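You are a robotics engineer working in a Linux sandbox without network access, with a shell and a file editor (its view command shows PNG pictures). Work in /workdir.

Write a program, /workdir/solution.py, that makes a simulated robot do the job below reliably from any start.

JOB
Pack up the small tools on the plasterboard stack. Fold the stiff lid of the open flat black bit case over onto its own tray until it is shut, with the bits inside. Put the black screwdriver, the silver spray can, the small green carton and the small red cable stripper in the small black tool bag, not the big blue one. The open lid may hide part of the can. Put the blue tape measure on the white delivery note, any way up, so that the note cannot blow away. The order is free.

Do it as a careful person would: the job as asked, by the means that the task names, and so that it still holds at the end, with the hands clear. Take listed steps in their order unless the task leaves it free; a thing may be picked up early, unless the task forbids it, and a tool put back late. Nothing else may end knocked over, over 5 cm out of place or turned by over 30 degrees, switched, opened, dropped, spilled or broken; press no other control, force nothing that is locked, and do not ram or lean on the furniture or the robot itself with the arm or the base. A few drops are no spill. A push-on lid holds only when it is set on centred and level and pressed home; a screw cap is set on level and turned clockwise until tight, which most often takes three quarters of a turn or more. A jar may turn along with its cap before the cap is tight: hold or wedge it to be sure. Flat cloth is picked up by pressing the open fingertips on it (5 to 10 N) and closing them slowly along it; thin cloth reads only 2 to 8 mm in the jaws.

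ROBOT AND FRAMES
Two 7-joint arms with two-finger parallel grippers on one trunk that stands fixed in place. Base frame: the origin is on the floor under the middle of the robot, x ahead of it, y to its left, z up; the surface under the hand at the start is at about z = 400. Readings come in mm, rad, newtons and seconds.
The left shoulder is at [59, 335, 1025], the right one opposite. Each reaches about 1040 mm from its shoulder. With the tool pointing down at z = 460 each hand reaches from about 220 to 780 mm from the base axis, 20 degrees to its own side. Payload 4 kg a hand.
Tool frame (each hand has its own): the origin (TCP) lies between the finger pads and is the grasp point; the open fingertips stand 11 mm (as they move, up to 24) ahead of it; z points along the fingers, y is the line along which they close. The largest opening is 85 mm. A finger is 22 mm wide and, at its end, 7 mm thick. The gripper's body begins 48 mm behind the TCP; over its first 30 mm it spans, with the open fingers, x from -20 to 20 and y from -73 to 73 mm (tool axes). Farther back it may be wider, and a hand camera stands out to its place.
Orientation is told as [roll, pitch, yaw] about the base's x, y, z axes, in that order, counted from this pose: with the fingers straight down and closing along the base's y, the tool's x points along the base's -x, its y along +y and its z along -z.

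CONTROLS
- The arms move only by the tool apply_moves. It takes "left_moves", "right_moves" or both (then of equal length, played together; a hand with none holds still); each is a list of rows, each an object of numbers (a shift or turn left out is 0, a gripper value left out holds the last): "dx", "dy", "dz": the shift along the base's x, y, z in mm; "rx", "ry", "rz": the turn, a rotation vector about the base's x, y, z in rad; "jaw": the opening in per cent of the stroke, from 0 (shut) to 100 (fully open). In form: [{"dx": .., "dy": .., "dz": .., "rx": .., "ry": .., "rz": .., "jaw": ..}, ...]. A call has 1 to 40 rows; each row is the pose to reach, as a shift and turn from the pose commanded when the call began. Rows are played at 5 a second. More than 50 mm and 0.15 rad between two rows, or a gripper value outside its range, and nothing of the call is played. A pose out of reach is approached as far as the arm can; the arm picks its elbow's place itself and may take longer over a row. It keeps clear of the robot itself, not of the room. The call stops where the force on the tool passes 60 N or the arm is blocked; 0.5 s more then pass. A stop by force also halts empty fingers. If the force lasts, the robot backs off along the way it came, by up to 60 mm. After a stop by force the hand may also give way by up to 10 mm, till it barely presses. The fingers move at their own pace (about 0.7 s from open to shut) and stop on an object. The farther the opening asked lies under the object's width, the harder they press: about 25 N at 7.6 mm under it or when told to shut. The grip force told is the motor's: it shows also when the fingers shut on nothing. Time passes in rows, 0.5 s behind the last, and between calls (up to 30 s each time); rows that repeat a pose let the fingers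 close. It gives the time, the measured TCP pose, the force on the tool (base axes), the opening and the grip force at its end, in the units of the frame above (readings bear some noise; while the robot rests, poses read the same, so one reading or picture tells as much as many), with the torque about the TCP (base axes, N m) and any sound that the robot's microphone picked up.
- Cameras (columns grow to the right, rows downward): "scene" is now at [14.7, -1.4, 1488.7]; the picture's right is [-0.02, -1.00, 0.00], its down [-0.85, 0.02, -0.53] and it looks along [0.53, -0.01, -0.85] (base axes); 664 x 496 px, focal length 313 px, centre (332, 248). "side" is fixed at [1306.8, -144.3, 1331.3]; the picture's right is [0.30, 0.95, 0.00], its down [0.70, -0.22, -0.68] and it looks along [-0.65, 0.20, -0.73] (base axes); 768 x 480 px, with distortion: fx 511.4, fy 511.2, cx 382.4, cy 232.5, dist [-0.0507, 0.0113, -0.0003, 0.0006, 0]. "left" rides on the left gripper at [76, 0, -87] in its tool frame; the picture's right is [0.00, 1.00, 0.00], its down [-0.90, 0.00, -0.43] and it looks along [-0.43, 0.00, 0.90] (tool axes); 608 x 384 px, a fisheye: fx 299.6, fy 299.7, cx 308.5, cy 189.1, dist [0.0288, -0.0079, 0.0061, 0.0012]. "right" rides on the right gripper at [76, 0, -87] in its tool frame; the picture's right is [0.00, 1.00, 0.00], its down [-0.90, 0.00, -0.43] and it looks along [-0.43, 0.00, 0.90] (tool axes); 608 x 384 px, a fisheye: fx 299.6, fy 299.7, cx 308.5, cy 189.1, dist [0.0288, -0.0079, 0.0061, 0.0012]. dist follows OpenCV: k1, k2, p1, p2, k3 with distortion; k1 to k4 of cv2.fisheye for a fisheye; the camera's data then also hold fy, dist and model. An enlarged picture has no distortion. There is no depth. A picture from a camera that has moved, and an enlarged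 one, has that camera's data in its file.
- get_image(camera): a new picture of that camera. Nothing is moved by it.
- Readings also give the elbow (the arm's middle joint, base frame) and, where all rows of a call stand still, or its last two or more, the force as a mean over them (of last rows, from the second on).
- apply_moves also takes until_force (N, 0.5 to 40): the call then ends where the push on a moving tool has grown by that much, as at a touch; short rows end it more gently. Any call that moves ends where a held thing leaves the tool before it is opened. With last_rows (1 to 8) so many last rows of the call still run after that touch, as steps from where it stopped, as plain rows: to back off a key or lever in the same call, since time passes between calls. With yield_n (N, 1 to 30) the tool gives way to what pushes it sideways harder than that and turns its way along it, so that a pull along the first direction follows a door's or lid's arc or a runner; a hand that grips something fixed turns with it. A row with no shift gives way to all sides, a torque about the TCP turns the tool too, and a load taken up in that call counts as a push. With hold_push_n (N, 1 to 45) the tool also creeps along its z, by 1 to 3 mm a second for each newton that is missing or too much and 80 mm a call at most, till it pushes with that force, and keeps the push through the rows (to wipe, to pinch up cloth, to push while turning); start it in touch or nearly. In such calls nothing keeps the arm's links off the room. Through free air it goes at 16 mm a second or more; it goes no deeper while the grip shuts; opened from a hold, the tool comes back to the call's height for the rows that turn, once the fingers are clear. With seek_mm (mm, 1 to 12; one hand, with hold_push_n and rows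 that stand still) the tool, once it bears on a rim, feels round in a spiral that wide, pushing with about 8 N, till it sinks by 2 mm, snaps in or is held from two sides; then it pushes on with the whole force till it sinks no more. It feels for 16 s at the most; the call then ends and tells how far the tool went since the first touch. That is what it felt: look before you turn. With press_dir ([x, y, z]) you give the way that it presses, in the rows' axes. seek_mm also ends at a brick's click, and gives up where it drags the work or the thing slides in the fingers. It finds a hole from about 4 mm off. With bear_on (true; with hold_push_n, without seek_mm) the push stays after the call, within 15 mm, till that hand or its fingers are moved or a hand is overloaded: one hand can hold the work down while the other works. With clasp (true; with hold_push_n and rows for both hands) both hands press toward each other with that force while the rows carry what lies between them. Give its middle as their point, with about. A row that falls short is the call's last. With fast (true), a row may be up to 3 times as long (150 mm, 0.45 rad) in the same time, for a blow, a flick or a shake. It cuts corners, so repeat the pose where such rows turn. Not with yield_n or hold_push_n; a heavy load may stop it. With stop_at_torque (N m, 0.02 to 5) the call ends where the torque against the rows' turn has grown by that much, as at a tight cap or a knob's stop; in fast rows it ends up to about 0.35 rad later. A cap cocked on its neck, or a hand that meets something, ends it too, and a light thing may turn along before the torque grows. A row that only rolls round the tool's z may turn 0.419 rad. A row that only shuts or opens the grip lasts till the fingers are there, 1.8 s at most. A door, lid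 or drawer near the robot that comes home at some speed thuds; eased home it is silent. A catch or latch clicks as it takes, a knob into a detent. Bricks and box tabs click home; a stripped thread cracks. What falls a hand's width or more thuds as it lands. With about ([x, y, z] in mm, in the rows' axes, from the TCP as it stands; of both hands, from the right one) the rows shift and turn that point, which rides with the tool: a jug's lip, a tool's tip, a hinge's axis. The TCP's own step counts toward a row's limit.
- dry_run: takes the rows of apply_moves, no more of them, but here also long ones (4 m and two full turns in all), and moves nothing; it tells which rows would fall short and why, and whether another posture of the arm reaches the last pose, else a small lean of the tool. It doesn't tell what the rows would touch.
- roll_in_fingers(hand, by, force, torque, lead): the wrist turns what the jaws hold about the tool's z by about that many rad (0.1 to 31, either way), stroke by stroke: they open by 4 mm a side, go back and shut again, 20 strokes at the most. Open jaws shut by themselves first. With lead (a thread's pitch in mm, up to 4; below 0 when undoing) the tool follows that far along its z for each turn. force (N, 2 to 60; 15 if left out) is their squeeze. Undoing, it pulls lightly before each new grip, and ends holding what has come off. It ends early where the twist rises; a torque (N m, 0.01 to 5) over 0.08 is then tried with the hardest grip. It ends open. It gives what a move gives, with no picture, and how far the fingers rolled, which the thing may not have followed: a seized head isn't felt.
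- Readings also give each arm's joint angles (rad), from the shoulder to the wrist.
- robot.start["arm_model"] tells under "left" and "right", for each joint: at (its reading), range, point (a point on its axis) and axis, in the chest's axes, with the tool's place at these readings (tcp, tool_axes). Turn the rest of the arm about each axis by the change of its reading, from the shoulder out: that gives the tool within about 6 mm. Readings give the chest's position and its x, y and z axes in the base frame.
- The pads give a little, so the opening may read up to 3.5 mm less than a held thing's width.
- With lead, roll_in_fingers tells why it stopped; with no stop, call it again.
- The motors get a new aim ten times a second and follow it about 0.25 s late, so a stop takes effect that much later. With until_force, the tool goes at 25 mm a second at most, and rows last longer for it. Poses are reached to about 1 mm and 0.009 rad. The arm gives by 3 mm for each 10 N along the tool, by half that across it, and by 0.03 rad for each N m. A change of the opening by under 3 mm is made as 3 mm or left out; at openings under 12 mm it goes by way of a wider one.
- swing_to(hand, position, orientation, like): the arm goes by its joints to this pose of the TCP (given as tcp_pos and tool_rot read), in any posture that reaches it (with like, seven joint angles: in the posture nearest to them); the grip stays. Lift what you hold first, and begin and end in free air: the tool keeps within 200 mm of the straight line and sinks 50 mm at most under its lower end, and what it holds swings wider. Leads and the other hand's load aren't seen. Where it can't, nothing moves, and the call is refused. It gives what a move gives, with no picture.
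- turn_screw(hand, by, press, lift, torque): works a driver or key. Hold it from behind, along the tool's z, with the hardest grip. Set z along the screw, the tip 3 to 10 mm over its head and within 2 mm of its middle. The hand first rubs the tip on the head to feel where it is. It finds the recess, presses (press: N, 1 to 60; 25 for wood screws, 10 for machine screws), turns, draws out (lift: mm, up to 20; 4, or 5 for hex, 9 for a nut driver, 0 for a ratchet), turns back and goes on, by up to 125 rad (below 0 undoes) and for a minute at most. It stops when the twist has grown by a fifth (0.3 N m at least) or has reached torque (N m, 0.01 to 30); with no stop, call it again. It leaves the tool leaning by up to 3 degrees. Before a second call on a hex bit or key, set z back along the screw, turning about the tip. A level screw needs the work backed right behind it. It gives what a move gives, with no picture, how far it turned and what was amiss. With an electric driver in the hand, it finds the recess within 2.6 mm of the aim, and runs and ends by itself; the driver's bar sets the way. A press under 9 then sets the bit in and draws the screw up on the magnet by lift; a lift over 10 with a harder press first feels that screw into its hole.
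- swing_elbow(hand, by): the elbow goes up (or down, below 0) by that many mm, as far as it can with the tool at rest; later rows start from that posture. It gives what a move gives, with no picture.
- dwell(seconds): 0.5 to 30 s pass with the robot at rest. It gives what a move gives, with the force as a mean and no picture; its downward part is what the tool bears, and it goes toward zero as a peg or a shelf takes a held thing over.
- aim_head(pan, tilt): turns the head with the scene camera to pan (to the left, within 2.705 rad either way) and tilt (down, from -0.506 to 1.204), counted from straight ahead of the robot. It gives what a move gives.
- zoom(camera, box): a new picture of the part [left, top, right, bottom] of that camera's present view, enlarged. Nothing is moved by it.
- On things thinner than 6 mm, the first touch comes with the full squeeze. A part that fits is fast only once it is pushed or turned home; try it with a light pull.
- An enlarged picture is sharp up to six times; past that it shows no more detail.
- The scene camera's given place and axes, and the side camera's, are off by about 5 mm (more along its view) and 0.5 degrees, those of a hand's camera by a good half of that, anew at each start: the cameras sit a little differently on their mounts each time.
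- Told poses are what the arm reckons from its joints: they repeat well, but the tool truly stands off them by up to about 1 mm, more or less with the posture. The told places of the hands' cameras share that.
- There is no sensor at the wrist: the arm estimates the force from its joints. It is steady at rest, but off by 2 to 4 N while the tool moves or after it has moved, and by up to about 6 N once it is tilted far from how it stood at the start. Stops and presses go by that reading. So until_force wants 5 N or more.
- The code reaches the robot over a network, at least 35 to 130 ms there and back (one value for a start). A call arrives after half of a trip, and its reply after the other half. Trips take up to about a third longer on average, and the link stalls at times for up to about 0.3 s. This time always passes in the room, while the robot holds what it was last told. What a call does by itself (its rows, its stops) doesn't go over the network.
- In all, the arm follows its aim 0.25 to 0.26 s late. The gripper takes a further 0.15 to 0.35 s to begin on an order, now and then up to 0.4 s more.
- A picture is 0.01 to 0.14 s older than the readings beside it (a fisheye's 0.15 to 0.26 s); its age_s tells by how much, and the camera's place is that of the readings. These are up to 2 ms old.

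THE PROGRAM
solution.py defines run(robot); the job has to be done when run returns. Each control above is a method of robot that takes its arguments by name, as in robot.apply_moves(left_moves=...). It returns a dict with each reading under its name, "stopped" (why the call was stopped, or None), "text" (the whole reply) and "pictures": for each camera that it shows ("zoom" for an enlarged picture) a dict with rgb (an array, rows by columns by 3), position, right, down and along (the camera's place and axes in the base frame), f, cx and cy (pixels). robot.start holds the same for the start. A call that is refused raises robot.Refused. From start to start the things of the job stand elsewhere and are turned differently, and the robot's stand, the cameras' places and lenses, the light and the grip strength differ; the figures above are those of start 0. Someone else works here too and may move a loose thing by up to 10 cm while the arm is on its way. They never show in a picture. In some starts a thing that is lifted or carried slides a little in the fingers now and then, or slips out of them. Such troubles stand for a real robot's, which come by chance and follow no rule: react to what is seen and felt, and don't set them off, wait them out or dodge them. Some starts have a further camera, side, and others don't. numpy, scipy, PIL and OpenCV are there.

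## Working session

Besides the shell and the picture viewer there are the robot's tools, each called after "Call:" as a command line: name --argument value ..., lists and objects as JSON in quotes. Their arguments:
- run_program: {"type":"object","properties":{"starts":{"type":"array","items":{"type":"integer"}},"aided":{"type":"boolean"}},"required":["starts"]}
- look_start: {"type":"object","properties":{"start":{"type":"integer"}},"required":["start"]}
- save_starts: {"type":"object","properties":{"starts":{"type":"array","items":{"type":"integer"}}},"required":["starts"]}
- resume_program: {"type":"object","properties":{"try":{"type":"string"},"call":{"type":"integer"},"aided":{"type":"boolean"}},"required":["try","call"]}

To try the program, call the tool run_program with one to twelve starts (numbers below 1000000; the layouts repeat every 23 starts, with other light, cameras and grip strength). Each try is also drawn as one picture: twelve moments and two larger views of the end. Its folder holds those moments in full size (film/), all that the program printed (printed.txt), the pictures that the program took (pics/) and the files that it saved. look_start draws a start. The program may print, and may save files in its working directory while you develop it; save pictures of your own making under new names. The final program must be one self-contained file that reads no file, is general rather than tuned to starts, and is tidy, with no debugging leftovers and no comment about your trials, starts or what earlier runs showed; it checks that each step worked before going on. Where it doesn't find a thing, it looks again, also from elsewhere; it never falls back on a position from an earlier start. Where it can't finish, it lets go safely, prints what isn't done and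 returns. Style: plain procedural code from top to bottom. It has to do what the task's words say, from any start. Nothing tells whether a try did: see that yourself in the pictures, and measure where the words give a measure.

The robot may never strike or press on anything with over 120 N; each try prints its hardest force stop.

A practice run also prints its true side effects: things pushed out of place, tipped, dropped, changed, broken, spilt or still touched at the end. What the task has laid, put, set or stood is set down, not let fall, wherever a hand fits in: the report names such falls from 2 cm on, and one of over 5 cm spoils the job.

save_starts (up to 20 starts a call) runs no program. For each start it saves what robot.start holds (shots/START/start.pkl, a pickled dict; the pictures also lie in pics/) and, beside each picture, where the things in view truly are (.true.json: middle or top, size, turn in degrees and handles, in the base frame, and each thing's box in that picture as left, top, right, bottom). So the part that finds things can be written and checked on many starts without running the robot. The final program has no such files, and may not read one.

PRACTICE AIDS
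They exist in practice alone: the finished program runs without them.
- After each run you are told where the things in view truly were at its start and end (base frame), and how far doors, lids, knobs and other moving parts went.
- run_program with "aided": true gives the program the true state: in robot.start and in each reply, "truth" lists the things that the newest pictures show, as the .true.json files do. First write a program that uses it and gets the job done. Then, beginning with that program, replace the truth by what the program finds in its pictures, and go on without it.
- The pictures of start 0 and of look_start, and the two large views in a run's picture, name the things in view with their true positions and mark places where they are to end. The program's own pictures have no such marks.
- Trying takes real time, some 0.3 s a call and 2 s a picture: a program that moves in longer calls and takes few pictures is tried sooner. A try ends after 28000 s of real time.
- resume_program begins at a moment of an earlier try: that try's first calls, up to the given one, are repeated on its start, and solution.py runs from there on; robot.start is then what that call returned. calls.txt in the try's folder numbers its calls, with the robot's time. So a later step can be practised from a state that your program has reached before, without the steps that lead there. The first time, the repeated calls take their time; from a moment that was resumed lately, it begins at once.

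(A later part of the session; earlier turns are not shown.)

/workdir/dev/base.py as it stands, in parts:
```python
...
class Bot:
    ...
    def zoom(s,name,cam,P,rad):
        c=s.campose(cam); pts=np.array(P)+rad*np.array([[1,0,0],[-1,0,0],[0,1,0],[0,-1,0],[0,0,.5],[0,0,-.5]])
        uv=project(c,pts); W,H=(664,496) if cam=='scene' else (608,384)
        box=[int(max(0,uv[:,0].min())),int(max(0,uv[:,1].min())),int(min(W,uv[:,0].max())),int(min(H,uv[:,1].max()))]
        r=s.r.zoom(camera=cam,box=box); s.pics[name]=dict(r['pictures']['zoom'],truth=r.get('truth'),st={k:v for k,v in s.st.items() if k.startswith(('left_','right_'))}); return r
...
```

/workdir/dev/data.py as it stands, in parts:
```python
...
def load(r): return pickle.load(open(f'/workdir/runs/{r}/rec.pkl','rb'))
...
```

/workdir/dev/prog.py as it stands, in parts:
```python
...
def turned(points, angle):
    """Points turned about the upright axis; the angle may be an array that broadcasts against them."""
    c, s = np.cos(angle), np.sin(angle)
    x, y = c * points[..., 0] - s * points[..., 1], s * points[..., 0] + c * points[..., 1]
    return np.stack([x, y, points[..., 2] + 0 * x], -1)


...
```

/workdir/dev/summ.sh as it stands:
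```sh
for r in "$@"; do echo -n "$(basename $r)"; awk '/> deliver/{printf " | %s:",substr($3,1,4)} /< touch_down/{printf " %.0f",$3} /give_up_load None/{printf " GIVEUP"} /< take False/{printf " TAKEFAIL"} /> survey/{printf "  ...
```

Call:
run_program --starts '[24,28,30,32,33,34]'

```text
start 24: the program ran to its end; ended at 579 s after 304 calls; force stops 0; side effects: none; picture: runs/017_start24/film.png
truly, at the start (base frame, mm): bit case lid middle [679.0, -143.0, 468.0], turned to 100.0 degrees (shut 0.0, open 110.0); flat screwdriver middle [508.0, 130.0, 415.0], turned 142.0 degrees; small tool bag top [819.0, 393.0, 421.0], turned -39.0 degrees; silicone spray can middle [843.0, -159.0, 426.0], turned -81.0 degrees; cable stripper middle [716.0, 205.0, 413.0], turned -25.0 degrees; panel pins box middle [311.0, -45.0, 420.0], turned -78.0 degrees; tape measure middle [700.0, -213.0, 433.0], turned -35.0 degrees; delivery note middle [474.0, -7.0, 400.0], its own corners [[383.0, -13.0, 400.0], [450.0, -94.0, 400.0], [564.0, 0.0, 400.0], [498.0, 81.0, 400.0]], 100% lying open; frame sealant cartridge middle [717.0, -521.0, 570.0], turned -5.0 degrees
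truly, at the end (base frame, mm): bit case lid middle [639.0, -77.0, 419.0], turned to -0.0 degrees (shut 0.0, open 110.0); flat screwdriver middle [778.0, 355.0, 442.0], turned 145.0 degrees; silicone spray can middle [780.0, 414.0, 455.0], turned -129.0 degrees; cable stripper middle [860.0, 351.0, 436.0], turned -26.0 degrees; panel pins box middle [891.0, 399.0, 467.0], turned 153.0 degrees; tape measure middle [484.0, -8.0, 434.0], turned -20.0 degrees; delivery note middle [474.0, -7.0, 400.0], its own corners [[383.0, -13.0, 400.0], [450.0, -94.0, 400.0], [564.0, -1.0, 400.0], [498.0, 81.0, 400.0]], 100% lying open
truly, parts that move: bit case lid turns from 0 (shut) to 110 (open) degrees: 100 at the start, -0 to 101.3 on the way, -0 at the end; socket set box left catch turns from 0 (shut) to 70 (open) degrees: 0 at the start, 0 to 0 on the way, 0 at the end

start 28: the program ran to its end; ended at 490 s after 282 calls; force stops 0; side effects: none; picture: runs/017_start28/film.png
truly, at the start (base frame, mm): bit case lid middle [608.0, -213.0, 468.0], turned to 100.0 degrees (shut 0.0, open 110.0); flat screwdriver middle [397.0, 89.0, 415.0], turned -140.0 degrees; small tool bag top [748.0, 322.0, 421.0], turned -39.0 degrees; silicone spray can middle [773.0, -230.0, 426.0], turned -81.0 degrees; cable stripper middle [517.0, 121.0, 413.0], turned -119.0 degrees; panel pins box middle [332.0, -340.0, 420.0], turned -56.0 degrees; tape measure middle [587.0, -310.0, 433.0], turned -11.0 degrees; delivery note middle [403.0, -78.0, 400.0], its own corners [[313.0, -84.0, 400.0], [379.0, -165.0, 400.0], [494.0, -71.0, 400.0], [427.0, 10.0, 400.0]], 100% lying open; frame sealant cartridge middle [646.0, -592.0, 570.0], turned -5.0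 degrees
truly, at the end (base frame, mm): bit case lid middle [561.0, -146.0, 419.0], turned to -0.0 degrees (shut 0.0, open 110.0); flat screwdriver middle [708.0, 283.0, 449.0], turned 150.0 degrees; small tool bag top [748.0, 322.0, 421.0], turned -39.0 degrees; silicone spray can middle [711.0, 371.0, 472.0], turned 147.0 degrees; cable stripper middle [707.0, 349.0, 434.0], turned 141.0 degrees; panel pins box middle [791.0, 288.0, 470.0], turned -32.0 degrees; tape measure middle [403.0, -73.0, 434.0], turned -20.0 degrees; delivery note middle [402.0, -79.0, 400.0], its own corners [[311.0, -86.0, 400.0], [378.0, -167.0, 400.0], [492.0, -73.0, 400.0], [425.0, 8.0, 400.0]], 100% lying open
truly, parts that move: bit case lid turns from 0 (shut) to 110 (open) degrees: 100 at the start, -0 to 102.1 on the way, -0 at the end

start 30: the program ran to its end; ended at 467 s after 224 calls; force stops 0; side effects: none; picture: runs/017_start30/film.png
truly, at the start (base frame, mm): bit case lid middle [679.0, -213.0, 468.0], turned to 100.0 degrees (shut 0.0, open 110.0); flat screwdriver middle [506.0, 57.0, 415.0], turned -47.0 degrees; small tool bag top [819.0, 322.0, 421.0], turned -39.0 degrees; silicone spray can middle [843.0, -230.0, 426.0], turned -81.0 degrees; cable stripper middle [701.0, 87.0, 413.0], turned 160.0 degrees; panel pins box middle [338.0, -263.0, 420.0], turned 43.0 degrees; tape measure middle [433.0, -269.0, 433.0], turned 28.0 degrees; delivery note middle [474.0, -78.0, 400.0], its own corners [[383.0, -84.0, 400.0], [450.0, -165.0, 400.0], [564.0, -71.0, 400.0], [498.0, 10.0, 400.0]], 100% lying open
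truly, at the end (base frame, mm): bit case lid middle [635.0, -147.0, 419.0], turned to -0.0 degrees (shut 0.0, open 110.0); flat screwdriver middle [828.0, 339.0, 462.0], turned 123.0 degrees; small tool bag top [819.0, 322.0, 421.0], turned -39.0 degrees; silicone spray can middle [768.0, 368.0, 468.0], turned -94.0 degrees; cable stripper middle [787.0, 332.0, 444.0], turned 158.0 degrees; panel pins box middle [899.0, 344.0, 446.0], turned 141.0 degrees; tape measure middle [475.0, -82.0, 434.0], turned 39.0 degrees; delivery note middle [474.0, -77.0, 400.0], its own corners [[384.0, -84.0, 400.0], [451.0, -165.0, 400.0], [565.0, -71.0, 400.0], [498.0, 10.0, 400.0]], 100% lying open
truly, parts that move: bit case lid turns from 0 (shut) to 110 (open) degrees: 100 at the start, -0 to 101.9 on the way, -0 at the end

start 32: the program ran to its end; ended at 437 s after 205 calls; force stops 0; side effects: silicone spray can was let fall 4 cm into its place; picture: runs/017_start32/film.png
truly, at the start (base frame, mm): bit case lid middle [714.0, -178.0, 468.0], turned to 100.0 degrees (shut 0.0, open 110.0); flat screwdriver middle [601.0, 106.0, 415.0], turned -45.0 degrees; silicone spray can middle [879.0, -194.0, 426.0], turned -81.0 degrees; cable stripper middle [773.0, 87.0, 413.0], turned 142.0 degrees; panel pins box middle [594.0, -239.0, 420.0], turned 124.0 degrees; tape measure middle [604.0, -420.0, 433.0], turned 157.0 degrees; delivery note middle [509.0, -42.0, 400.0], its own corners [[419.0, -49.0, 400.0], [485.0, -130.0, 400.0], [600.0, -36.0, 400.0], [533.0, 45.0, 400.0]], 100% lying open; frame sealant cartridge middle [752.0, -557.0, 570.0], turned -5.0 degrees
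truly, at the end (base frame, mm): bit case lid middle [678.0, -110.0, 419.0], turned to -0.0 degrees (shut 0.0, open 110.0); flat screwdriver middle [883.0, 357.0, 464.0], turned -28.0 degrees; small tool bag top [854.0, 357.0, 421.0], turned -39.0 degrees; silicone spray can middle [860.0, 433.0, 462.0], turned -129.0 degrees; cable stripper middle [866.0, 340.0, 441.0], turned 147.0 degrees; panel pins box middle [928.0, 346.0, 482.0], turned 152.0 degrees; tape measure middle [513.0, -40.0, 434.0], turned 159.0 degrees; delivery note middle [509.0, -42.0, 400.0], its own corners [[418.0, -48.0, 400.0], [485.0, -130.0, 400.0], [599.0, -36.0, 400.0], [533.0, 45.0, 400.0]], 100% lying open
truly, parts that move: bit case lid turns from 0 (shut) to 110 (open) degrees: 100 at the start, -0 to 101.5 on the way, -0 at the end

start 33: the program ran to its end; ended at 542 s after 266 calls; force stops 0; side effects: none; picture: runs/017_start33/film.png
truly, at the start (base frame, mm): bit case lid middle [644.0, -178.0, 468.0], turned to 100.0 degrees (shut 0.0, open 110.0); flat screwdriver middle [496.0, 135.0, 415.0], turned -65.0 degrees; small tool bag top [784.0, 357.0, 421.0], turned -39.0 degrees; silicone spray can middle [808.0, -195.0, 426.0], turned -81.0 degrees; cable stripper middle [650.0, 161.0, 413.0], turned -138.0 degrees; panel pins box middle [349.0, -272.0, 420.0], turned 21.0 degrees; tape measure middle [478.0, -388.0, 433.0], turned -80.0 degrees; delivery note middle [438.0, -42.0, 400.0], its own corners [[348.0, -49.0, 400.0], [415.0, -130.0, 400.0], [529.0, -36.0, 400.0], [462.0, 45.0, 400.0]], 100% lying open; coiled wire offcut middle [625.0, 258.0, 402.0]; sheath scrap middle [641.0, 65.0, 403.0], turned -25.0 degrees; blue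 wire offcut middle [613.0, 325.0, 409.0]; water pump pliers middle [753.0, 317.0, 429.0], turned -39.0 degrees; small tool bag middle [784.0, 357.0, 497.0], turned -39.0 degrees
truly, at the end (base frame, mm): bit case lid middle [603.0, -114.0, 419.0], turned to -0.0 degrees (shut 0.0, open 110.0); flat screwdriver middle [815.0, 342.0, 461.0], turned -75.0 degrees; small tool bag top [784.0, 357.0, 421.0], turned -39.0 degrees; silicone spray can middle [746.0, 324.0, 457.0], turned 48.0 degrees; cable stripper middle [788.0, 341.0, 436.0], turned 151.0 degrees; panel pins box middle [848.0, 321.0, 480.0], turned 115.0 degrees; tape measure middle [439.0, -41.0, 434.0], turned -51.0 degrees; delivery note middle [438.0, -42.0, 400.0], its own corners [[348.0, -49.0, 400.0], [414.0, -130.0, 400.0], [529.0, -36.0, 400.0], [462.0, 45.0, 400.0]], 100% lying open
truly, parts that move: bit case lid turns from 0 (shut) to 110 (open) degrees: 100 at the start, -0 to 101.4 on the way, -0 at the end

start 34: the program ran to its end; ended at 524 s after 251 calls; force stops 0; side effects: none; picture: runs/017_start34/film.png
truly, at the start (base frame, mm): bit case lid middle [679.0, -214.0, 468.0], turned to 100.0 degrees (shut 0.0, open 110.0); flat screwdriver middle [566.0, 71.0, 415.0], turned -45.0 degrees; small tool bag top [819.0, 322.0, 421.0], turned -39.0 degrees; silicone spray can middle [843.0, -230.0, 426.0], turned -81.0 degrees; cable stripper middle [719.0, 90.0, 413.0], turned 27.0 degrees; panel pins box middle [374.0, -244.0, 420.0], turned -51.0 degrees; tape measure middle [493.0, -216.0, 433.0], turned 128.0 degrees; delivery note middle [474.0, -78.0, 400.0], its own corners [[383.0, -84.0, 400.0], [450.0, -165.0, 400.0], [564.0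, -71.0, 400.0], [498.0, 10.0, 400.0]], 100% lying open
truly, at the end (base frame, mm): bit case lid middle [643.0, -151.0, 419.0], turned to -0.0 degrees (shut 0.0, open 110.0); flat screwdriver middle [804.0, 305.0, 452.0], turned -51.0 degrees; small tool bag top [819.0, 322.0, 421.0], turned -39.0 degrees; silicone spray can middle [792.0, 370.0, 474.0], turned -131.0 degrees; cable stripper middle [829.0, 303.0, 436.0], turned -43.0 degrees; panel pins box middle [863.0, 282.0, 477.0], turned -18.0 degrees; tape measure middle [475.0, -76.0, 434.0], turned 129.0 degrees; delivery note middle [474.0, -78.0, 400.0], its own corners [[383.0, -84.0, 400.0], [450.0, -165.0, 400.0], [564.0, -71.0, 400.0], [498.0, 10.0, 400.0]], 100% lying open
truly, parts that move: bit case lid turns from 0 (shut) to 110 (open) degrees: 100 at the start, -0 to 101.8 on the way, -0 at the end
```

View /workdir/runs/017_start32/film.png

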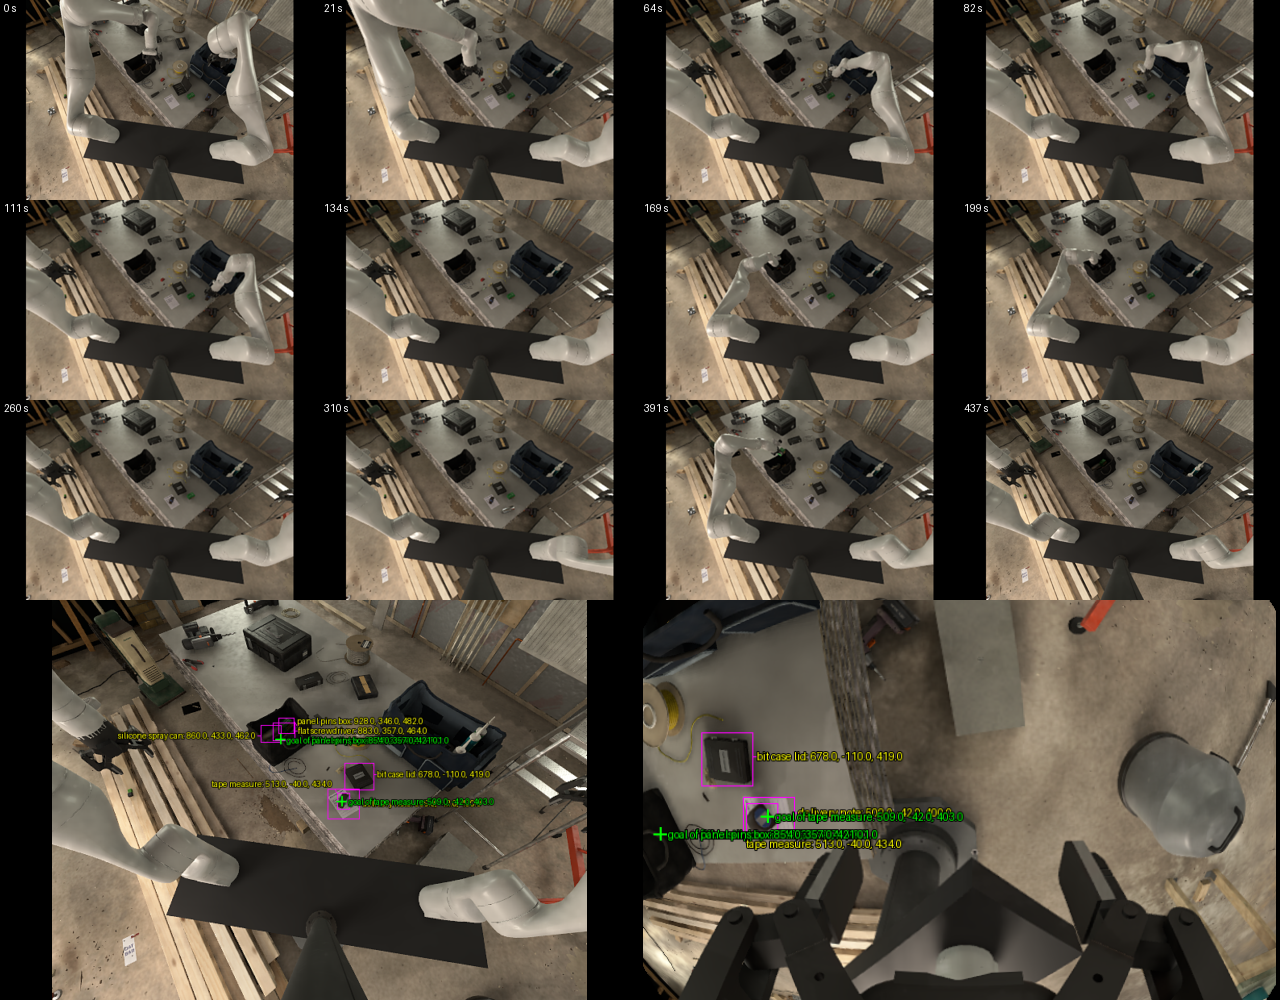

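```bash
cd /workdir; cp solution.py dev/old/sol_017.py; ls runs/017_start32; cat runs/017_start*/printed.txt; head -30 runs/017_start32/calls.txt
```

```text
calls.txt
film
film.png
pics
printed.txt
solution.py
1 6.2 s apply_moves
2 6.2 s get_image
3 8.3 s apply_moves
4 8.4 s get_image
5 10.7 s apply_moves
6 10.7 s get_image
7 15.2 s apply_moves
8 21.4 s apply_moves
9 21.4 s get_image
10 23.5 s apply_moves
11 23.6 s get_image
12 25.9 s apply_moves
13 26.0 s get_image
14 31.4 s apply_moves
15 51.5 s dry_run
16 56.5 s apply_moves
17 56.5 s get_image
18 57.2 s dry_run
19 58.6 s apply_moves
20 59.9 s apply_moves
21 60.0 s get_image
22 64.0 s apply_moves
23 65.4 s apply_moves
24 70.5 s apply_moves
25 71.7 s apply_moves
26 74.8 s apply_moves
27 76.4 s apply_moves
28 76.4 s get_image
29 77.4 s dry_run
30 81.2 s apply_moves
```

```bash
cd /workdir; awk '$2>305' runs/017_start32/calls.txt | paste - - - | column -t; ls runs/017_start32/pics | tr '\n' ' '; ls runs/017_start32/film
```

```text
000_left.json 000_left.png 000_right.json 000_right.png 000_scene.json 000_scene.png 000_side.json 000_side.png 003_right.json 003_right.png 005_right.json 005_right.png 007_right.json 007_right.png 012_left.json 012_left.png 014_left.json 014_left.png 016_left.json 016_left.png 022_right.json 022_right.png 027_right.json 027_right.png 037_right.json 037_right.png 040_right.json 040_right.png 045_right.json 045_right.png 053_right.json 053_right.png 058_right.json 058_right.png 063_right.json 063_right.png 078_right.json 078_right.png 079_right.json 079_right.png 085_left.json 085_left.png 091_left.json 091_left.png 114_left.json 114_left.png 119_left.json 119_left.png 141_right.json 141_right.png 143_right.json 143_right.png 145_right.json 145_right.png 149_left.json 149_left.png 151_left.json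 151_left.png 153_left.json 153_left.png 159_right.json 159_right.png 165_right.json 165_right.png 178_right.json 178_right.png 186_left.json 186_left.png 191_left.json 191_left.png 208_left.json 208_left.png 213_left.json 213_left.png 229_right.json 229_right.png 231_right.json 231_right.png 233_right.json 233_right.png 236_left.json 236_left.png 238_left.json 238_left.png 240_left.json 240_left.png 00_0s.png
01_21s.png
02_64s.png
03_82s.png
04_111s.png
05_134s.png
06_169s.png
07_199s.png
08_260s.png
09_310s.png
10_391s.png
11_437s.pngbash: column: command not found
```

```bash
cd /workdir; bash dev/summ.sh runs/01[1-5]_*; grep -l "let fall" -r runs/*/printed.txt 2>/dev/null
```

```text
011_start11 S case:True | tape: 7 | scre: 26 21 | stri: GIVEUP S TAKEFAIL TAKEFAIL 30 22 | can: 8 37 45 37 | cart: 41 40 28 61 32
011_start12 S case:True | tape: 1 | scre: 30 23 | stri: 32 29 32 28 | can: -0 25 25 24 | cart: 41 39 28 57 28
011_start13 S case:True | tape: TAKEFAIL TAKEFAIL TAKEFAIL TAKEFAIL TAKEFAIL 0 | scre: 38 31 | stri: TAKEFAIL S TAKEFAIL S TAKEFAIL S TAKEFAIL S TAKEFAIL S TAKEFAIL S TAKEFAIL S TAKEFAIL | can: -0 25 40 43 25 | cart: 1 58 57 78 75 57
011_start14 S case:True | tape: 0 | scre: 27 23 | stri: 30 39 30 38 33 | can: 0 35 33 25 30 25 | cart: 7 GIVEUP S 41 40 58 41
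011_start15 S case:True | tape: 1 0 | scre: 11 | stri: 27 30 14 | can: 29 26 25 40 24 | cart: TAKEFAIL S 42 40 56 40
011_start16 S case:True | tape: 1 | scre: 31 19 | stri: 31 31 30 | can: 0 33 45 34 | cart: 53 72 85 56
011_start17 S case:True | tape: 1 | scre: 26 | stri: 36 | can: 2 30 36 31 | cart: 2 42
011_start18 S case:True | tape: 0 | scre: 24 12 | stri: 27 29 19 | can: 25 31 24 44 24 | cart: TAKEFAIL S 41 56 36 70 32
012_start13 S case:True | tape: 3 | scre: TAKEFAIL 34 22 | stri: TAKEFAIL S TAKEFAIL S TAKEFAIL S TAKEFAIL S TAKEFAIL S TAKEFAIL S TAKEFAIL S TAKEFAIL | can: GIVEUP S 4 29 42 52 31 | cart: 57 52 81 53
012_start15 S case:True | tape: 0 | scre: 12 | stri: 28 31 15 | can: 25 25 25 | cart: 42 43 40 43
012_start19 S case:True | tape: 0 | scre: 25 20 | stri: 30 33 31 37 31 | can: 1 33 46 32 27 | cart: 64 67 72 64 6 GIVEUP 63 70 68 5 GIVEUP 63 68 71 64 4 GIVEUP 62 68 68 62
012_start20 S case:True | tape: -0 | scre: 26 21 | stri: 31 38 31 | can: 0 30 | cart: 1 TAKEFAIL 44 46 79 42
013_start13 S case:True | tape: 16 25 GIVEUP S 0 | scre: 31 21 | stri: 38 38 39 | can: 7 30 | cart: 60
013_start2 S case:True | tape: 1 | scre: 11 | stri: 28 31 14 | can: 29 | cart: 40 39
013_start21 S case:True | tape: 0 | scre: 28 25 | stri: 44 48 47 | can: 0 41 | cart: 40
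013_start22 S case:True | tape: 1 | scre: 31 22 | stri: 30 30 49 38 30 | can: 2 32 | cart: 50
014_start23 S case:True | tape: 1 | stri: 30 31 22 29 24 | scre: 36 37 S | can: 19 25 | cart: 68 S case:True | tape:
014_start25 S S S case:True | tape: 1 | stri: 15 | scre: 27 22 S | can: 23 | cart: 42 40 S case:True | tape:
015_start26 S case:True | tape: -0 | stri: 30 27 | scre: 27 S | can: -0 53 | cart: 1 39 S case:True | tape:
015_start27 S case:True | tape: 0 | stri: 40 33 31 31 | scre: GIVEUP S 30 29 30 S | can: 1 49 40 48 47 38 | cart: 46 54 47 50 S case:True | tape:
015_start29 S case:True | tape: 1 | stri: 14 | scre: 27 36 27 S | can: 37 | cart: 41 41 40 43 S case:True | tape:
015_start31 S case:True | tape: 1 | stri: 30 | scre: 28 S | can: 0 49 | cart: 62 S case:True | tape:
015_start36 S case:True | tape: 0 | stri: 30 28 32 | scre: 34 34 27 S | can: -1 44 | cart: 2 55 55 81 55 S case:True | tape:
015_start38 S case:True | tape: 0 | stri: 15 | scre: 32 27 22 S | can: 28 | cart: 41 41 43 77 41 S case:True | tape:
```

```bash
cd /workdir; awk '$2>305' runs/017_start32/calls.txt | paste - - - ; cat runs/017_start32/pics/191_left.json; cat dev/sheet.py
```

```text
149 310.1 s apply_moves	150 320.6 s swing_to	151 320.7 s dry_run
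152 320.8 s dry_run	153 327.2 s apply_moves	154 327.2 s get_image
155 334.7 s dry_run	156 334.8 s dry_run	157 335.9 s apply_moves
158 337.3 s apply_moves	159 337.4 s get_image	160 340.7 s apply_moves
161 342.2 s apply_moves	162 343.8 s apply_moves	163 343.9 s dry_run
164 349.4 s apply_moves	165 349.5 s dry_run	166 356.3 s apply_moves
167 358.3 s apply_moves	168 359.5 s apply_moves	169 361.7 s apply_moves
170 362.9 s apply_moves	171 368.3 s dry_run	172 368.4 s dry_run
173 373.3 s apply_moves	174 373.4 s get_image	175 378.4 s dry_run
176 378.5 s dry_run	177 379.5 s apply_moves	178 380.8 s apply_moves
179 380.9 s get_image	180 383.6 s apply_moves	181 384.9 s apply_moves
182 386.5 s apply_moves	183 386.6 s dry_run	184 391.4 s apply_moves
185 391.4 s dry_run	186 398.4 s apply_moves	187 400.3 s apply_moves
188 401.3 s apply_moves	189 403.1 s apply_moves	190 404.2 s apply_moves
191 409.6 s apply_moves	192 412.9 s apply_moves	193 413.1 s get_image
194 415.3 s apply_moves	195 415.3 s get_image	196 417.7 s apply_moves
197 417.8 s get_image	198 422.4 s apply_moves	199 426.5 s apply_moves
200 426.6 s get_image	201 428.8 s apply_moves	202 428.9 s get_image
203 431.1 s apply_moves	204 431.1 s get_image	205 436.5 s apply_moves
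{"position": [455.7, -254.5, 586.2], "right": [-0.8586, -0.5126, 0.0018], "down": [-0.5035, 0.8441, 0.1843], "along": [-0.096, 0.1573, -0.9829], "f": 299.6, "cx": 308.5, "cy": 189.1, "fy": 299.7, "dist": [0.0288, -0.0079, 0.0061, 0.0012], "model": "fisheye", "age_s": 0.23}import sys,pickle,numpy as np,cv2
# sheet.py run ids... [-s scale] [-g gamma]
a=sys.argv[1:]; sc=1; g=1; cols=3
while a[0].startswith('-'):
    k,v=a[:2]; a=a[2:]
    if k=='-s': sc=float(v)
    if k=='-g': g=float(v)
    if k=='-c': cols=int(v)
ims=[]
for x in a:
    if not x.isdigit(): R=pickle.load(open(f'/workdir/runs/{x}/rec.pkl','rb')); nm=x; continue
    im=np.array(R['shots'][int(x)]['picture']['rgb']); im=(255*(im/255.)**g).astype(np.uint8)
    im=cv2.resize(im,(int(608*sc),int(608*sc*im.shape[0]/im.shape[1])),interpolation=cv2.INTER_AREA if sc<1 else cv2.INTER_CUBIC)
    cv2.putText(im,f'{nm} {x}',(4,14),0,.45,(255,255,0),1); ims.append(im)
h=max(i.shape[0] for i in ims); ims=[np.pad(i,((0,h-i.shape[0]),(0,0),(0,0))) for i in ims]
while len(ims)%cols: ims.append(ims[0]*0)
cv2.imwrite('/workdir/view/sheet.png',np.vstack([np.hstack(ims[i:i+cols]) for i in range(0,len(ims),cols)])[...,::-1])
```

```bash
cd /workdir; cat > solution.py <<'E'
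import numpy as np, cv2
def run(robot):
    s=robot.start
    print(s['text'][:900])
    r=robot.get_image(camera='left'); cv2.imwrite('l.png',r['pictures']['left']['rgb'][...,::-1])
    for t in r['truth']: print({k:v for k,v in t.items() if k!='box'})
    r=robot.zoom(camera='side',box=[380,60,700,260])
    r=robot.dwell(seconds=0.6); print(r['left_wrist_force'],r['left_wrist_torque'])
E
```

```text
(no output)
```

Call:
resume_program --try "017_start32" --call 167 --aided true

```text
start 32: the program ran to its end; ended at 360 s after 3 calls; force stops 0; side effects: stack tin is still touched; picture: runs/018_start32/film.png
truly, at the start (base frame, mm): bit case lid middle [714.0, -178.0, 468.0], turned to 100.0 degrees (shut 0.0, open 110.0); flat screwdriver middle [601.0, 106.0, 415.0], turned -45.0 degrees; silicone spray can middle [879.0, -194.0, 426.0], turned -81.0 degrees; cable stripper middle [773.0, 87.0, 413.0], turned 142.0 degrees; panel pins box middle [594.0, -239.0, 420.0], turned 124.0 degrees; tape measure middle [604.0, -420.0, 433.0], turned 157.0 degrees; delivery note middle [509.0, -42.0, 400.0], its own corners [[419.0, -49.0, 400.0], [485.0, -130.0, 400.0], [600.0, -36.0, 400.0], [533.0, 45.0, 400.0]], 100% lying open; frame sealant cartridge middle [752.0, -557.0, 570.0], turned -5.0 degrees
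truly, at the end (base frame, mm): bit case lid middle [678.0, -110.0, 419.0], turned to -0.0 degrees (shut 0.0, open 110.0); flat screwdriver middle [882.0, 353.0, 466.0], turned -34.0 degrees; small tool bag top [854.0, 357.0, 421.0], turned -39.0 degrees; silicone spray can middle [844.0, 405.0, 498.0], turned -119.0 degrees; cable stripper middle [865.0, 341.0, 441.0], turned 143.0 degrees; panel pins box middle [594.0, -239.0, 420.0], turned 124.0 degrees; tape measure middle [513.0, -40.0, 434.0], turned 159.0 degrees; delivery note middle [509.0, -42.0, 400.0], its own corners [[418.0, -48.0, 400.0], [485.0, -130.0, 400.0], [599.0, -36.0, 400.0], [533.0, 45.0, 400.0]], 100% lying open; small tool bag middle [855.0, 357.0, 497.0], turned -39.0 degrees; water pump pliers middle [824.0, 318.0, 429.0], turned -39.0 degrees; club hammer middle [873.0, 380.0, 441.0], turned -39.0 degrees; blue wire offcut middle [668.0, 338.0, 402.0]; coiled wire offcut middle [695.0, 258.0, 402.0]; packer middle [1096.0, 177.0, 402.0], turned -45.0 degrees; sheath scrap middle [712.0, 65.0, 403.0], turned -25.0 degrees; tape scrap middle [716.0, -11.0, 407.0], turned -44.0 degrees
truly, parts that move: bit case lid turns from 0 (shut) to 110 (open) degrees: 100 at the start, -0 to 101.5 on the way, -0 at the end
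, 110.0]}
{'name': 'flat screwdriver', 'centre': [882.0, 353.0, 466.0], 'size': [214.0, 34.0, 31.0], 'yaw': -34.0, 'tilt': 13, 'foot_top_z': [440.0, 492.0], 'handles': [[832.0, 387.0, 461.0]]}
{'name': 'small tool bag', 'top': [854.0, 357.0, 421.0], 'size': [265.0, 160.0], 'yaw': -39.0}
{'name': 'silicone spray can', 'centre': [844.0, 405.0, 498.0], 'size': [52.0, 52.0, 135.0], 'yaw': -119.0, 'tilt': 94, 'foot_top_z': [464.0, 533.0]}
{'name': 'cable stripper', 'centre': [865.0, 341.0, 441.0], 'size': [60.0, 30.0, 26.0], 'yaw': 143.0, 'tilt': 53, 'foot_top_z': [421.0, 461.0]}
{'name': 'panel pins box', 'centre': [594.0, -239.0, 420.0], 'size': [70.0, 50.0, 40.0], 'yaw': 124.0, 'tilt': 0, 'foot_top_z': [400.0, 440.0]}
{'name': 'tape measure', 'centre': [513.0, -40.0, 434.0], 'size': [72.0, 32.0, 67.0], 'yaw': 159.0, 'tilt': 1, 'foot_top_z': [400.0, 467.0]}
{'name': 'delivery note', 'centre': [509.0, -42.0, 400.0], 'corners': [[533.0, 45.0, 400.0], [418.0, -48.0, 400.0], [485.0, -130.0, 400.0], [599.0, -36.0, 400.0]], 'top_z': 401.0, 'own_corners': [[418.0, -48.0, 400.0], [485.0, -130.0, 400.0], [599.0, -36.0, 400.0], [533.0, 45.0, 400.0]], 'lies_open': 1.0}
{'name': 'small tool bag', 'centre': [855.0, 357.0, 497.0], 'size': [305.0, 290.0, 191.0], 'yaw': -39.0, 'tilt': 0, 'foot_top_z': [400.0, 593.0]}
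{'name': 'water pump pliers', 'centre': [824.0, 318.0, 429.0], 'size': [243.0, 58.0, 17.0], 'yaw': -39.0, 'tilt': 0, 'foot_top_z': [421.0, 438.0], 'handles': [[780.0, 353.0, 429.0]]}
{'name': 'club hammer', 'centre': [873.0, 380.0, 441.0], 'size': [260.0, 95.0, 40.0], 'yaw': -39.0, 'tilt': 0, 'foot_top_z': [420.0, 462.0], 'handles': [[828.0, 417.0, 437.0]]}
{'name': 'blue wire offcut', 'centre': [668.0, 338.0, 402.0], 'corners': [[705.0, 401.0, 401.0], [659.0, 397.0, 397.0], [691.0, 242.0, 405.0], [691.0, 242.0, 405.0]], 'top_z': 406.0}
{'name': 'coiled wire offcut', 'centre': [695.0, 258.0, 402.0], 'corners': [[741.0, 311.0, 402.0], [658.0, 302.0, 402.0], [647.0, 188.0, 402.0], [747.0, 225.0, 402.0]], 'top_z': 402.0}
{'name': 'packer', 'centre': [1096.0, 177.0, 402.0], 'size': [36.0, 60.0, 4.0], 'yaw': -45.0, 'tilt': 0, 'foot_top_z': [400.0, 404.0]}
{'name': 'sheath scrap', 'centre': [712.0, 65.0, 403.0], 'size': [35.0, 12.0, 6.0], 'yaw': -25.0, 'tilt': 0, 'foot_top_z': [400.0, 406.0]}
{'name': 'tape scrap', 'centre': [716.0, -11.0, 407.0], 'size': [67.0, 36.0, 14.0], 'yaw': -44.0, 'tilt': 0, 'foot_top_z': [400.0, 414.0]}
[-0.2, 2.3, -0.8] [-0.16, 0.02, -0.07]
```

```bash
cd /workdir; cp dev/prog.py solution.py; cat > dev/k6.py <<'E'
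import sys,glob,pickle,re,numpy as np
sys.path.insert(0,'/workdir/dev'); import prog
N={'flat screwdriver':('scre',15.5),'silicone spray can':('can',26),'cable stripper':('stri',13),'panel pins box':('cart',20)}
for r in sorted(sum((glob.glob('/workdir/runs/'+p) for p in sys.argv[1:]),[])):
    try: R=pickle.load(open(r+'/rec.pkl','rb'))
    except Exception: continue
    last={}; bag=None
    for s in R['shots']:
        for t in s['truth'] or []:
            if t['name'] in N: last[t['name']]=t
            if t['name']=='small tool bag' and 'top' in t: bag=t
    td={}; cur=None
    for l in open(r+'/log.txt'):
        m=re.search(r'> deliver (\w+)',l)
        if m: cur=m.group(1)[:4]
        m=re.search(r'< touch_down (\S+)',l)
        if m: td[cur]=float(m.group(1))
    out=[]
    for n,(k,h) in N.items():
        t=last.get(n)
        if not t or not bag: continue
        yaw=np.radians(bag['yaw']); c=np.array(t['centre'])
        uv=prog.turned(c-[*bag['top'][:2],0],-yaw)
        if abs(uv[0])>140 or abs(uv[1])>90: out.append(f'{k} unseen'.ljust(36)); continue
        out.append(f"{k} td{td.get(k,-1):3.0f} end{c[2]-421-h:3.0f} u{uv[0]:4.0f} v{uv[1]:4.0f} y{(t['yaw']-bag['yaw'])%360:4.0f} t{t['tilt']:3.0f}")
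    print(r[-11:],' | '.join(out))
E
python3 dev/k6.py '01[1-5]_*'
```

```text
011_start11 scre td 21 end 14 u   0 v -27 y 337 t 13 | can td 37 end 19 u -46 v  62 y 298 t 88 | stri td 22 end  0 u  47 v  -2 y   2 t  0 | cart td 32 end212 u  74 v  24 y  11 t 12
011_start12 scre td 23 end  0 u -21 v  -6 y 178 t  0 | can td 24 end 15 u  -7 v  63 y 271 t 88 | stri td 28 end  7 u -15 v -47 y 174 t 51 | cart td 28 end214 u  72 v -25 y  24 t 24
011_start13 scre td 31 end 18 u  -7 v -20 y 204 t 34 | can td 25 end 22 u -46 v  -0 y 132 t 83 | stri unseen                          | cart td 57 end213 u  64 v  25 y 192 t 12
011_start14 scre td 23 end  4 u  -5 v -10 y 354 t  7 | can td 25 end 17 u -52 v  62 y 270 t 89 | stri td 33 end  2 u  46 v  71 y 178 t 90 | cart td 41 end213 u  66 v -18 y 193 t 20
011_start15 scre td 11 end -2 u  -1 v  -4 y 356 t 79 | can td 24 end 18 u  -5 v  62 y  94 t 94 | stri td 14 end 13 u  40 v -21 y 174 t 41 | cart td 40 end212 u  75 v -35 y 336 t 12
011_start16 scre td 19 end 18 u -12 v -37 y 204 t 32 | can td 34 end 28 u -48 v  21 y 285 t 93 | stri td 30 end 14 u -21 v  -1 y 194 t 43 | cart td 56 end209 u  70 v  25 y 351 t 25
011_start17 scre td 26 end 12 u   8 v  -1 y   2 t113 | can td 31 end 19 u -50 v  56 y 253 t 98 | stri td 36 end  1 u  31 v  74 y 359 t 90 | cart td 42 end210 u  69 v  25 y  12 t 12
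011_start18 scre td 12 end  4 u -18 v -54 y 183 t 77 | can td 24 end 14 u  -5 v   1 y 335 t104 | stri td 19 end  6 u -70 v  -4 y 178 t 25 | cart td 32 end207 u  67 v   3 y 191 t  0
012_start13 scre td 22 end 18 u  -7 v -23 y 206 t  9 | can td 31 end 20 u -43 v   2 y 354 t106 | stri unseen                          | cart td 53 end211 u  80 v  22 y 167 t 14
012_start15 scre td 12 end -2 u   1 v  -4 y 356 t 78 | can td 25 end 17 u  -6 v  62 y  94 t 93 | stri td 15 end 14 u  39 v -22 y 174 t 42 | cart td 43 end211 u  76 v -35 y 336 t 12
012_start19 scre td 20 end  4 u   6 v -13 y 353 t  3 | can td 27 end 22 u   4 v   7 y 262 t 80 | stri td 31 end  2 u  40 v  63 y   0 t 90 | cart td 62 end214 u  65 v  23 y 192 t 12
012_start20 scre td 21 end 16 u   5 v  -9 y 357 t 25 | can td 30 end 27 u -45 v  19 y 272 t 91 | stri td 31 end  2 u -41 v  70 y   4 t 90 | cart td 42 end207 u  75 v  18 y 192 t  9
013_start13 scre td 21 end 18 u  -8 v -25 y 206 t  6 | can td 30 end 18 u -53 v  -0 y 299 t103 | stri td 39 end  2 u   1 v  70 y 352 t 90 | cart td 60 end210 u  71 v  22 y 167 t 15
/013_start2 scre td 11 end -2 u  -0 v  -3 y 356 t 79 | can td 29 end 26 u -44 v  20 y  75 t 93 | stri td 14 end  2 u  40 v   7 y 172 t 90 | cart td 39 end211 u  73 v -17 y 348 t  8
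013_start21 scre td 25 end 24 u  14 v  13 y  20 t 34 | can td 41 end 15 u -52 v  62 y  71 t 90 | stri td 47 end  2 u  24 v -11 y  17 t 90 | cart td 40 end212 u  63 v  20 y 192 t 12
013_start22 scre td 22 end 10 u -12 v -23 y 199 t 34 | can td 32 end 14 u -65 v -54 y  82 t 90 | stri td 30 end  2 u   9 v  62 y   7 t 90 | cart td 50 end215 u  57 v  23 y 335 t 24
014_start23 scre td 37 end 26 u  22 v  30 y 153 t 13 | can td 25 end 27 u -52 v  10 y 246 t 89 | stri td 24 end  0 u -14 v  -4 y   0 t  0 | cart td 68 end 21 u  58 v  68 y   0 t 90
014_start25 scre td 22 end  4 u  -1 v -10 y 353 t  3 | can td 23 end 24 u -34 v  12 y  81 t 93 | stri td 15 end  3 u -56 v -52 y 356 t 90 | cart td 40 end 20 u  70 v -51 y 341 t 90
015_start26 scre td 27 end 30 u  24 v  31 y  14 t 42 | can td 53 end 25 u -46 v  62 y 233 t104 | stri td 27 end  7 u -14 v  -5 y  10 t 57 | cart td 39 end 43 u  68 v  27 y 189 t  8
015_start27 scre td 30 end 28 u  38 v  22 y 328 t  6 | can td 38 end 15 u -62 v -36 y 303 t104 | stri td 31 end  2 u   9 v  -6 y 357 t 90 | cart td 50 end 50 u  36 v  16 y 178 t 13
015_start29 scre td 27 end 12 u   8 v  58 y 353 t 80 | can td 37 end 24 u -33 v   8 y  79 t 97 | stri td 14 end 10 u -58 v -14 y 353 t 43 | cart td 43 end 43 u  98 v  48 y 172 t 15
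015_start31 scre td 28 end  4 u -11 v -24 y 203 t121 | can td 49 end 15 u -48 v  63 y 270 t 90 | stri td 30 end  0 u -38 v  -1 y 181 t  0 | cart td 62 end 36 u  57 v  38 y 353 t 31
015_start36 scre td 27 end  8 u  -6 v -26 y 205 t 72 | can td 44 end 19 u -44 v  -2 y 295 t 99 | stri td 32 end  2 u  12 v  70 y 348 t 90 | cart td 55 end 20 u  72 v -46 y 177 t 90
015_start38 scre td 22 end -0 u   5 v  -9 y 357 t 57 | can td 28 end 27 u -31 v  16 y  67 t 94 | stri td 15 end  2 u -55 v -53 y 356 t 90 | cart td 41 end 34 u  75 v  10 y 356 t 11
```

```bash
cd /workdir; for r in runs/016_*; do echo == $r; cat $r/solution.py | head -30; grep -v 'find' $r/log.txt | grep -A7 -e '> drag_clear' | cut -c1-230 | sed 's/J \[[^]]*\]//'; done | head -120
```

```text
== runs/016_start13
import sys; sys.path.insert(0,'/workdir/dev')
import wrap, prog
def entry(robot):
    job=prog.new_job(robot); prog.take_stock(job)
    for name in ('stripper','tape','carton','screwdriver'):
        plan=prog.reach_for(job,name,prog.choose_drag)
        if plan: prog.drag_clear(job,name,plan)
def run(robot): wrap.run(robot,entry=entry)
 > drag_clear stripper
    #25 65s apply left n=15 [736.0, 118.0, 450.0] w 0.0 34.2 F [0.1, 0.8, 0.6]  stopped in row 14 (left hand): the force on the tool changed by as much as was asked; the commanded pose now l
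    #26 68s apply left n=10 [666.0, 87.0, 450.0] w 0.0 33.8 F [1.0, 2.5, 7.1] 
    #27 70s apply left n=6 [656.0, 88.0, 618.0] w 0.0 33.9 F [-0.8, 0.4, -0.4] 
    #28 71s apply left n=1 [656.0, 88.0, 618.0] w 85.2 0.0 F [-1.0, 0.7, -0.2] 
 < drag_clear None cpu 0.3
 > choose_path tape
    #30 78s apply left n=26 [299.0, 600.0, 950.0] w 85.2 0.1 F [0.1, 0.1, 0.6] 
--
 > drag_clear tape
    #38 90s apply right n=15 [694.0, -368.0, 491.0] w 0.0 34.0 F [0.6, -1.0, 0.4]  stopped in row 13 (right hand): the force on the tool changed by as much as was asked; the commanded pose no
    #39 93s apply right n=10 [618.0, -368.0, 491.0] w 0.0 33.5 F [2.9, -0.1, 6.5] 
    #40 95s apply right n=6 [610.0, -368.0, 659.0] w 0.0 33.3 F [0.2, -1.0, -0.2] 
    #41 96s apply right n=1 [610.0, -368.0, 659.0] w 85.2 0.1 F [0.8, -0.8, 0.5] 
 < drag_clear None cpu 0.3
 > choose_path carton
 < choose_path ('right', 0.6, array([ 444.57, -318.78,  467.52,   -1.57,    0.  ,   -0.26]), array([ 501.13, -375.35,  467.52,   -1.57,    0.  ,   -0.26])) cpu 0.4
--
 > drag_clear carton
    #50 108s apply right n=15 [441.0, -316.0, 464.0] w 0.0 30.8 F [0.4, -1.9, 1.8]  stopped in row 14 (right hand): the force on the tool changed by as much as was asked; the commanded pose n
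    #51 111s apply right n=10 [411.0, -242.0, 464.0] w 0.0 30.9 F [-0.6, -3.5, 8.0] 
    #52 112s apply right n=6 [409.0, -244.0, 635.0] w 0.0 30.6 F [0.2, -0.9, 2.2] 
    #53 114s apply right n=1 [408.0, -244.0, 635.0] w 85.2 0.0 F [0.8, -1.0, 1.4] 
 < drag_clear None cpu 0.3
 > choose_path screwdriver
 < choose_path ('right', 0.4, array([552.7 , 120.42, 459.  ,  -1.57,   0.  ,   0.  ]), array([522.08,  46.51, 459.  ,  -1.57,   0.  ,   0.  ])) cpu 0.5
--
 > drag_clear screwdriver
    #65 131s apply right n=16 [551.0, 123.0, 453.0] w 0.0 33.8 F [0.2, -2.3, 1.8]  stopped in row 15 (right hand): the force on the tool changed by as much as was asked; the commanded pose no
    #66 134s apply right n=10 [520.0, 49.0, 435.0] w 0.0 33.6 F [1.6, 0.3, 0.5] 
    #67 136s apply right n=6 [520.0, 49.0, 629.0] w 0.0 33.9 F [0.2, 0.6, -0.2] 
    #68 137s apply right n=1 [520.0, 49.0, 629.0] w 85.2 0.0 F [0.2, 0.5, -0.1] 
 < drag_clear None cpu 0.3
== runs/016_start3
import sys; sys.path.insert(0,'/workdir/dev')
import wrap, prog
def entry(robot):
    job=prog.new_job(robot); prog.take_stock(job)
    for name in ('stripper','tape','carton','screwdriver'):
        plan=prog.reach_for(job,name,prog.choose_drag)
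        if plan: prog.drag_clear(job,name,plan)
def run(robot): wrap.run(robot,entry=entry)
 > drag_clear stripper
    #25 65s apply left n=15 [765.0, 136.0, 452.0] w 0.0 32.5 F [2.7, 0.3, 0.0]  stopped in row 13 (left hand): the force on the tool changed by as much as was asked; the commanded pose now l
    #26 68s apply left n=10 [686.0, 137.0, 426.0] w 0.0 32.4 F [2.3, 2.2, 4.8] 
    #27 69s apply left n=6 [683.0, 137.0, 621.0] w 0.0 32.4 F [2.2, 0.1, 0.7] 
    #28 71s apply left n=1 [683.0, 137.0, 621.0] w 85.3 0.1 F [2.1, -0.3, 0.1] 
 < drag_clear None cpu 0.3
 > choose_path tape
    #30 77s apply left n=24 [300.0, 600.0, 950.0] w 85.3 0.1 F [2.5, 1.2, 0.8] 
--
 > drag_clear tape
    #47 99s apply right n=16 [656.0, -340.0, 490.0] w 0.0 21.2 F [-1.0, -1.7, 0.0]  stopped in row 14 (right hand): the force on the tool changed by as much as was asked; the commanded pose n
    #48 102s apply right n=10 [587.0, -370.0, 490.0] w 0.0 30.1 F [3.8, 2.6, 8.3] 
    #49 104s apply right n=6 [577.0, -372.0, 659.0] w 0.0 21.3 F [-0.4, 0.3, 0.0] 
    #50 105s apply right n=1 [577.0, -372.0, 659.0] w 85.0 0.1 F [0.1, 0.4, 0.4] 
 < drag_clear None cpu 0.3
 > choose_path carton
 < choose_path ('right', 0.5, array([ 353.8 , -202.16,  467.52,   -1.57,    0.  ,   -0.26]), array([ 384.42, -128.25,  467.52,   -1.57,    0.  ,   -0.26])) cpu 0.6
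--
 > drag_clear carton
    #59 118s apply right n=15 [356.0, -209.0, 464.0] w 0.0 30.4 F [-1.4, 1.5, -0.3]  stopped in row 14 (right hand): the force on the tool changed by as much as was asked; the commanded pose 
    #60 120s apply right n=10 [387.0, -134.0, 463.0] w 0.0 31.3 F [-0.5, 0.0, 8.3] 
    #61 122s apply right n=6 [386.0, -137.0, 635.0] w 0.0 30.8 F [0.1, 0.2, -2.2] 
    #62 124s apply right n=1 [386.0, -136.0, 634.0] w 85.3 0.0 F [-0.1, -0.1, -1.0] 
 < drag_clear None cpu 0.3
 > choose_path screwdriver
    #64 129s apply right n=19 [300.0, -600.0, 950.0] w 85.3 0.1 F [-0.5, 0.4, 0.7] 
--
 > drag_clear screwdriver
    #72 143s apply left n=15 [565.0, 142.0, 453.0] w 0.0 32.0 F [0.7, 0.6, 0.9]  stopped in row 15 (left hand): the force on the tool changed by as much as was asked; the commanded pose now l
    #73 145s apply left n=10 [508.0, 85.0, 435.0] w 0.0 32.3 F [2.5, -0.8, -0.2] 
    #74 147s apply left n=6 [509.0, 85.0, 630.0] w 0.0 31.8 F [2.4, 1.7, -0.1] 
    #75 149s apply left n=1 [509.0, 85.0, 629.0] w 85.0 0.0 F [2.5, 1.4, 0.4] 
 < drag_clear None cpu 0.4
```

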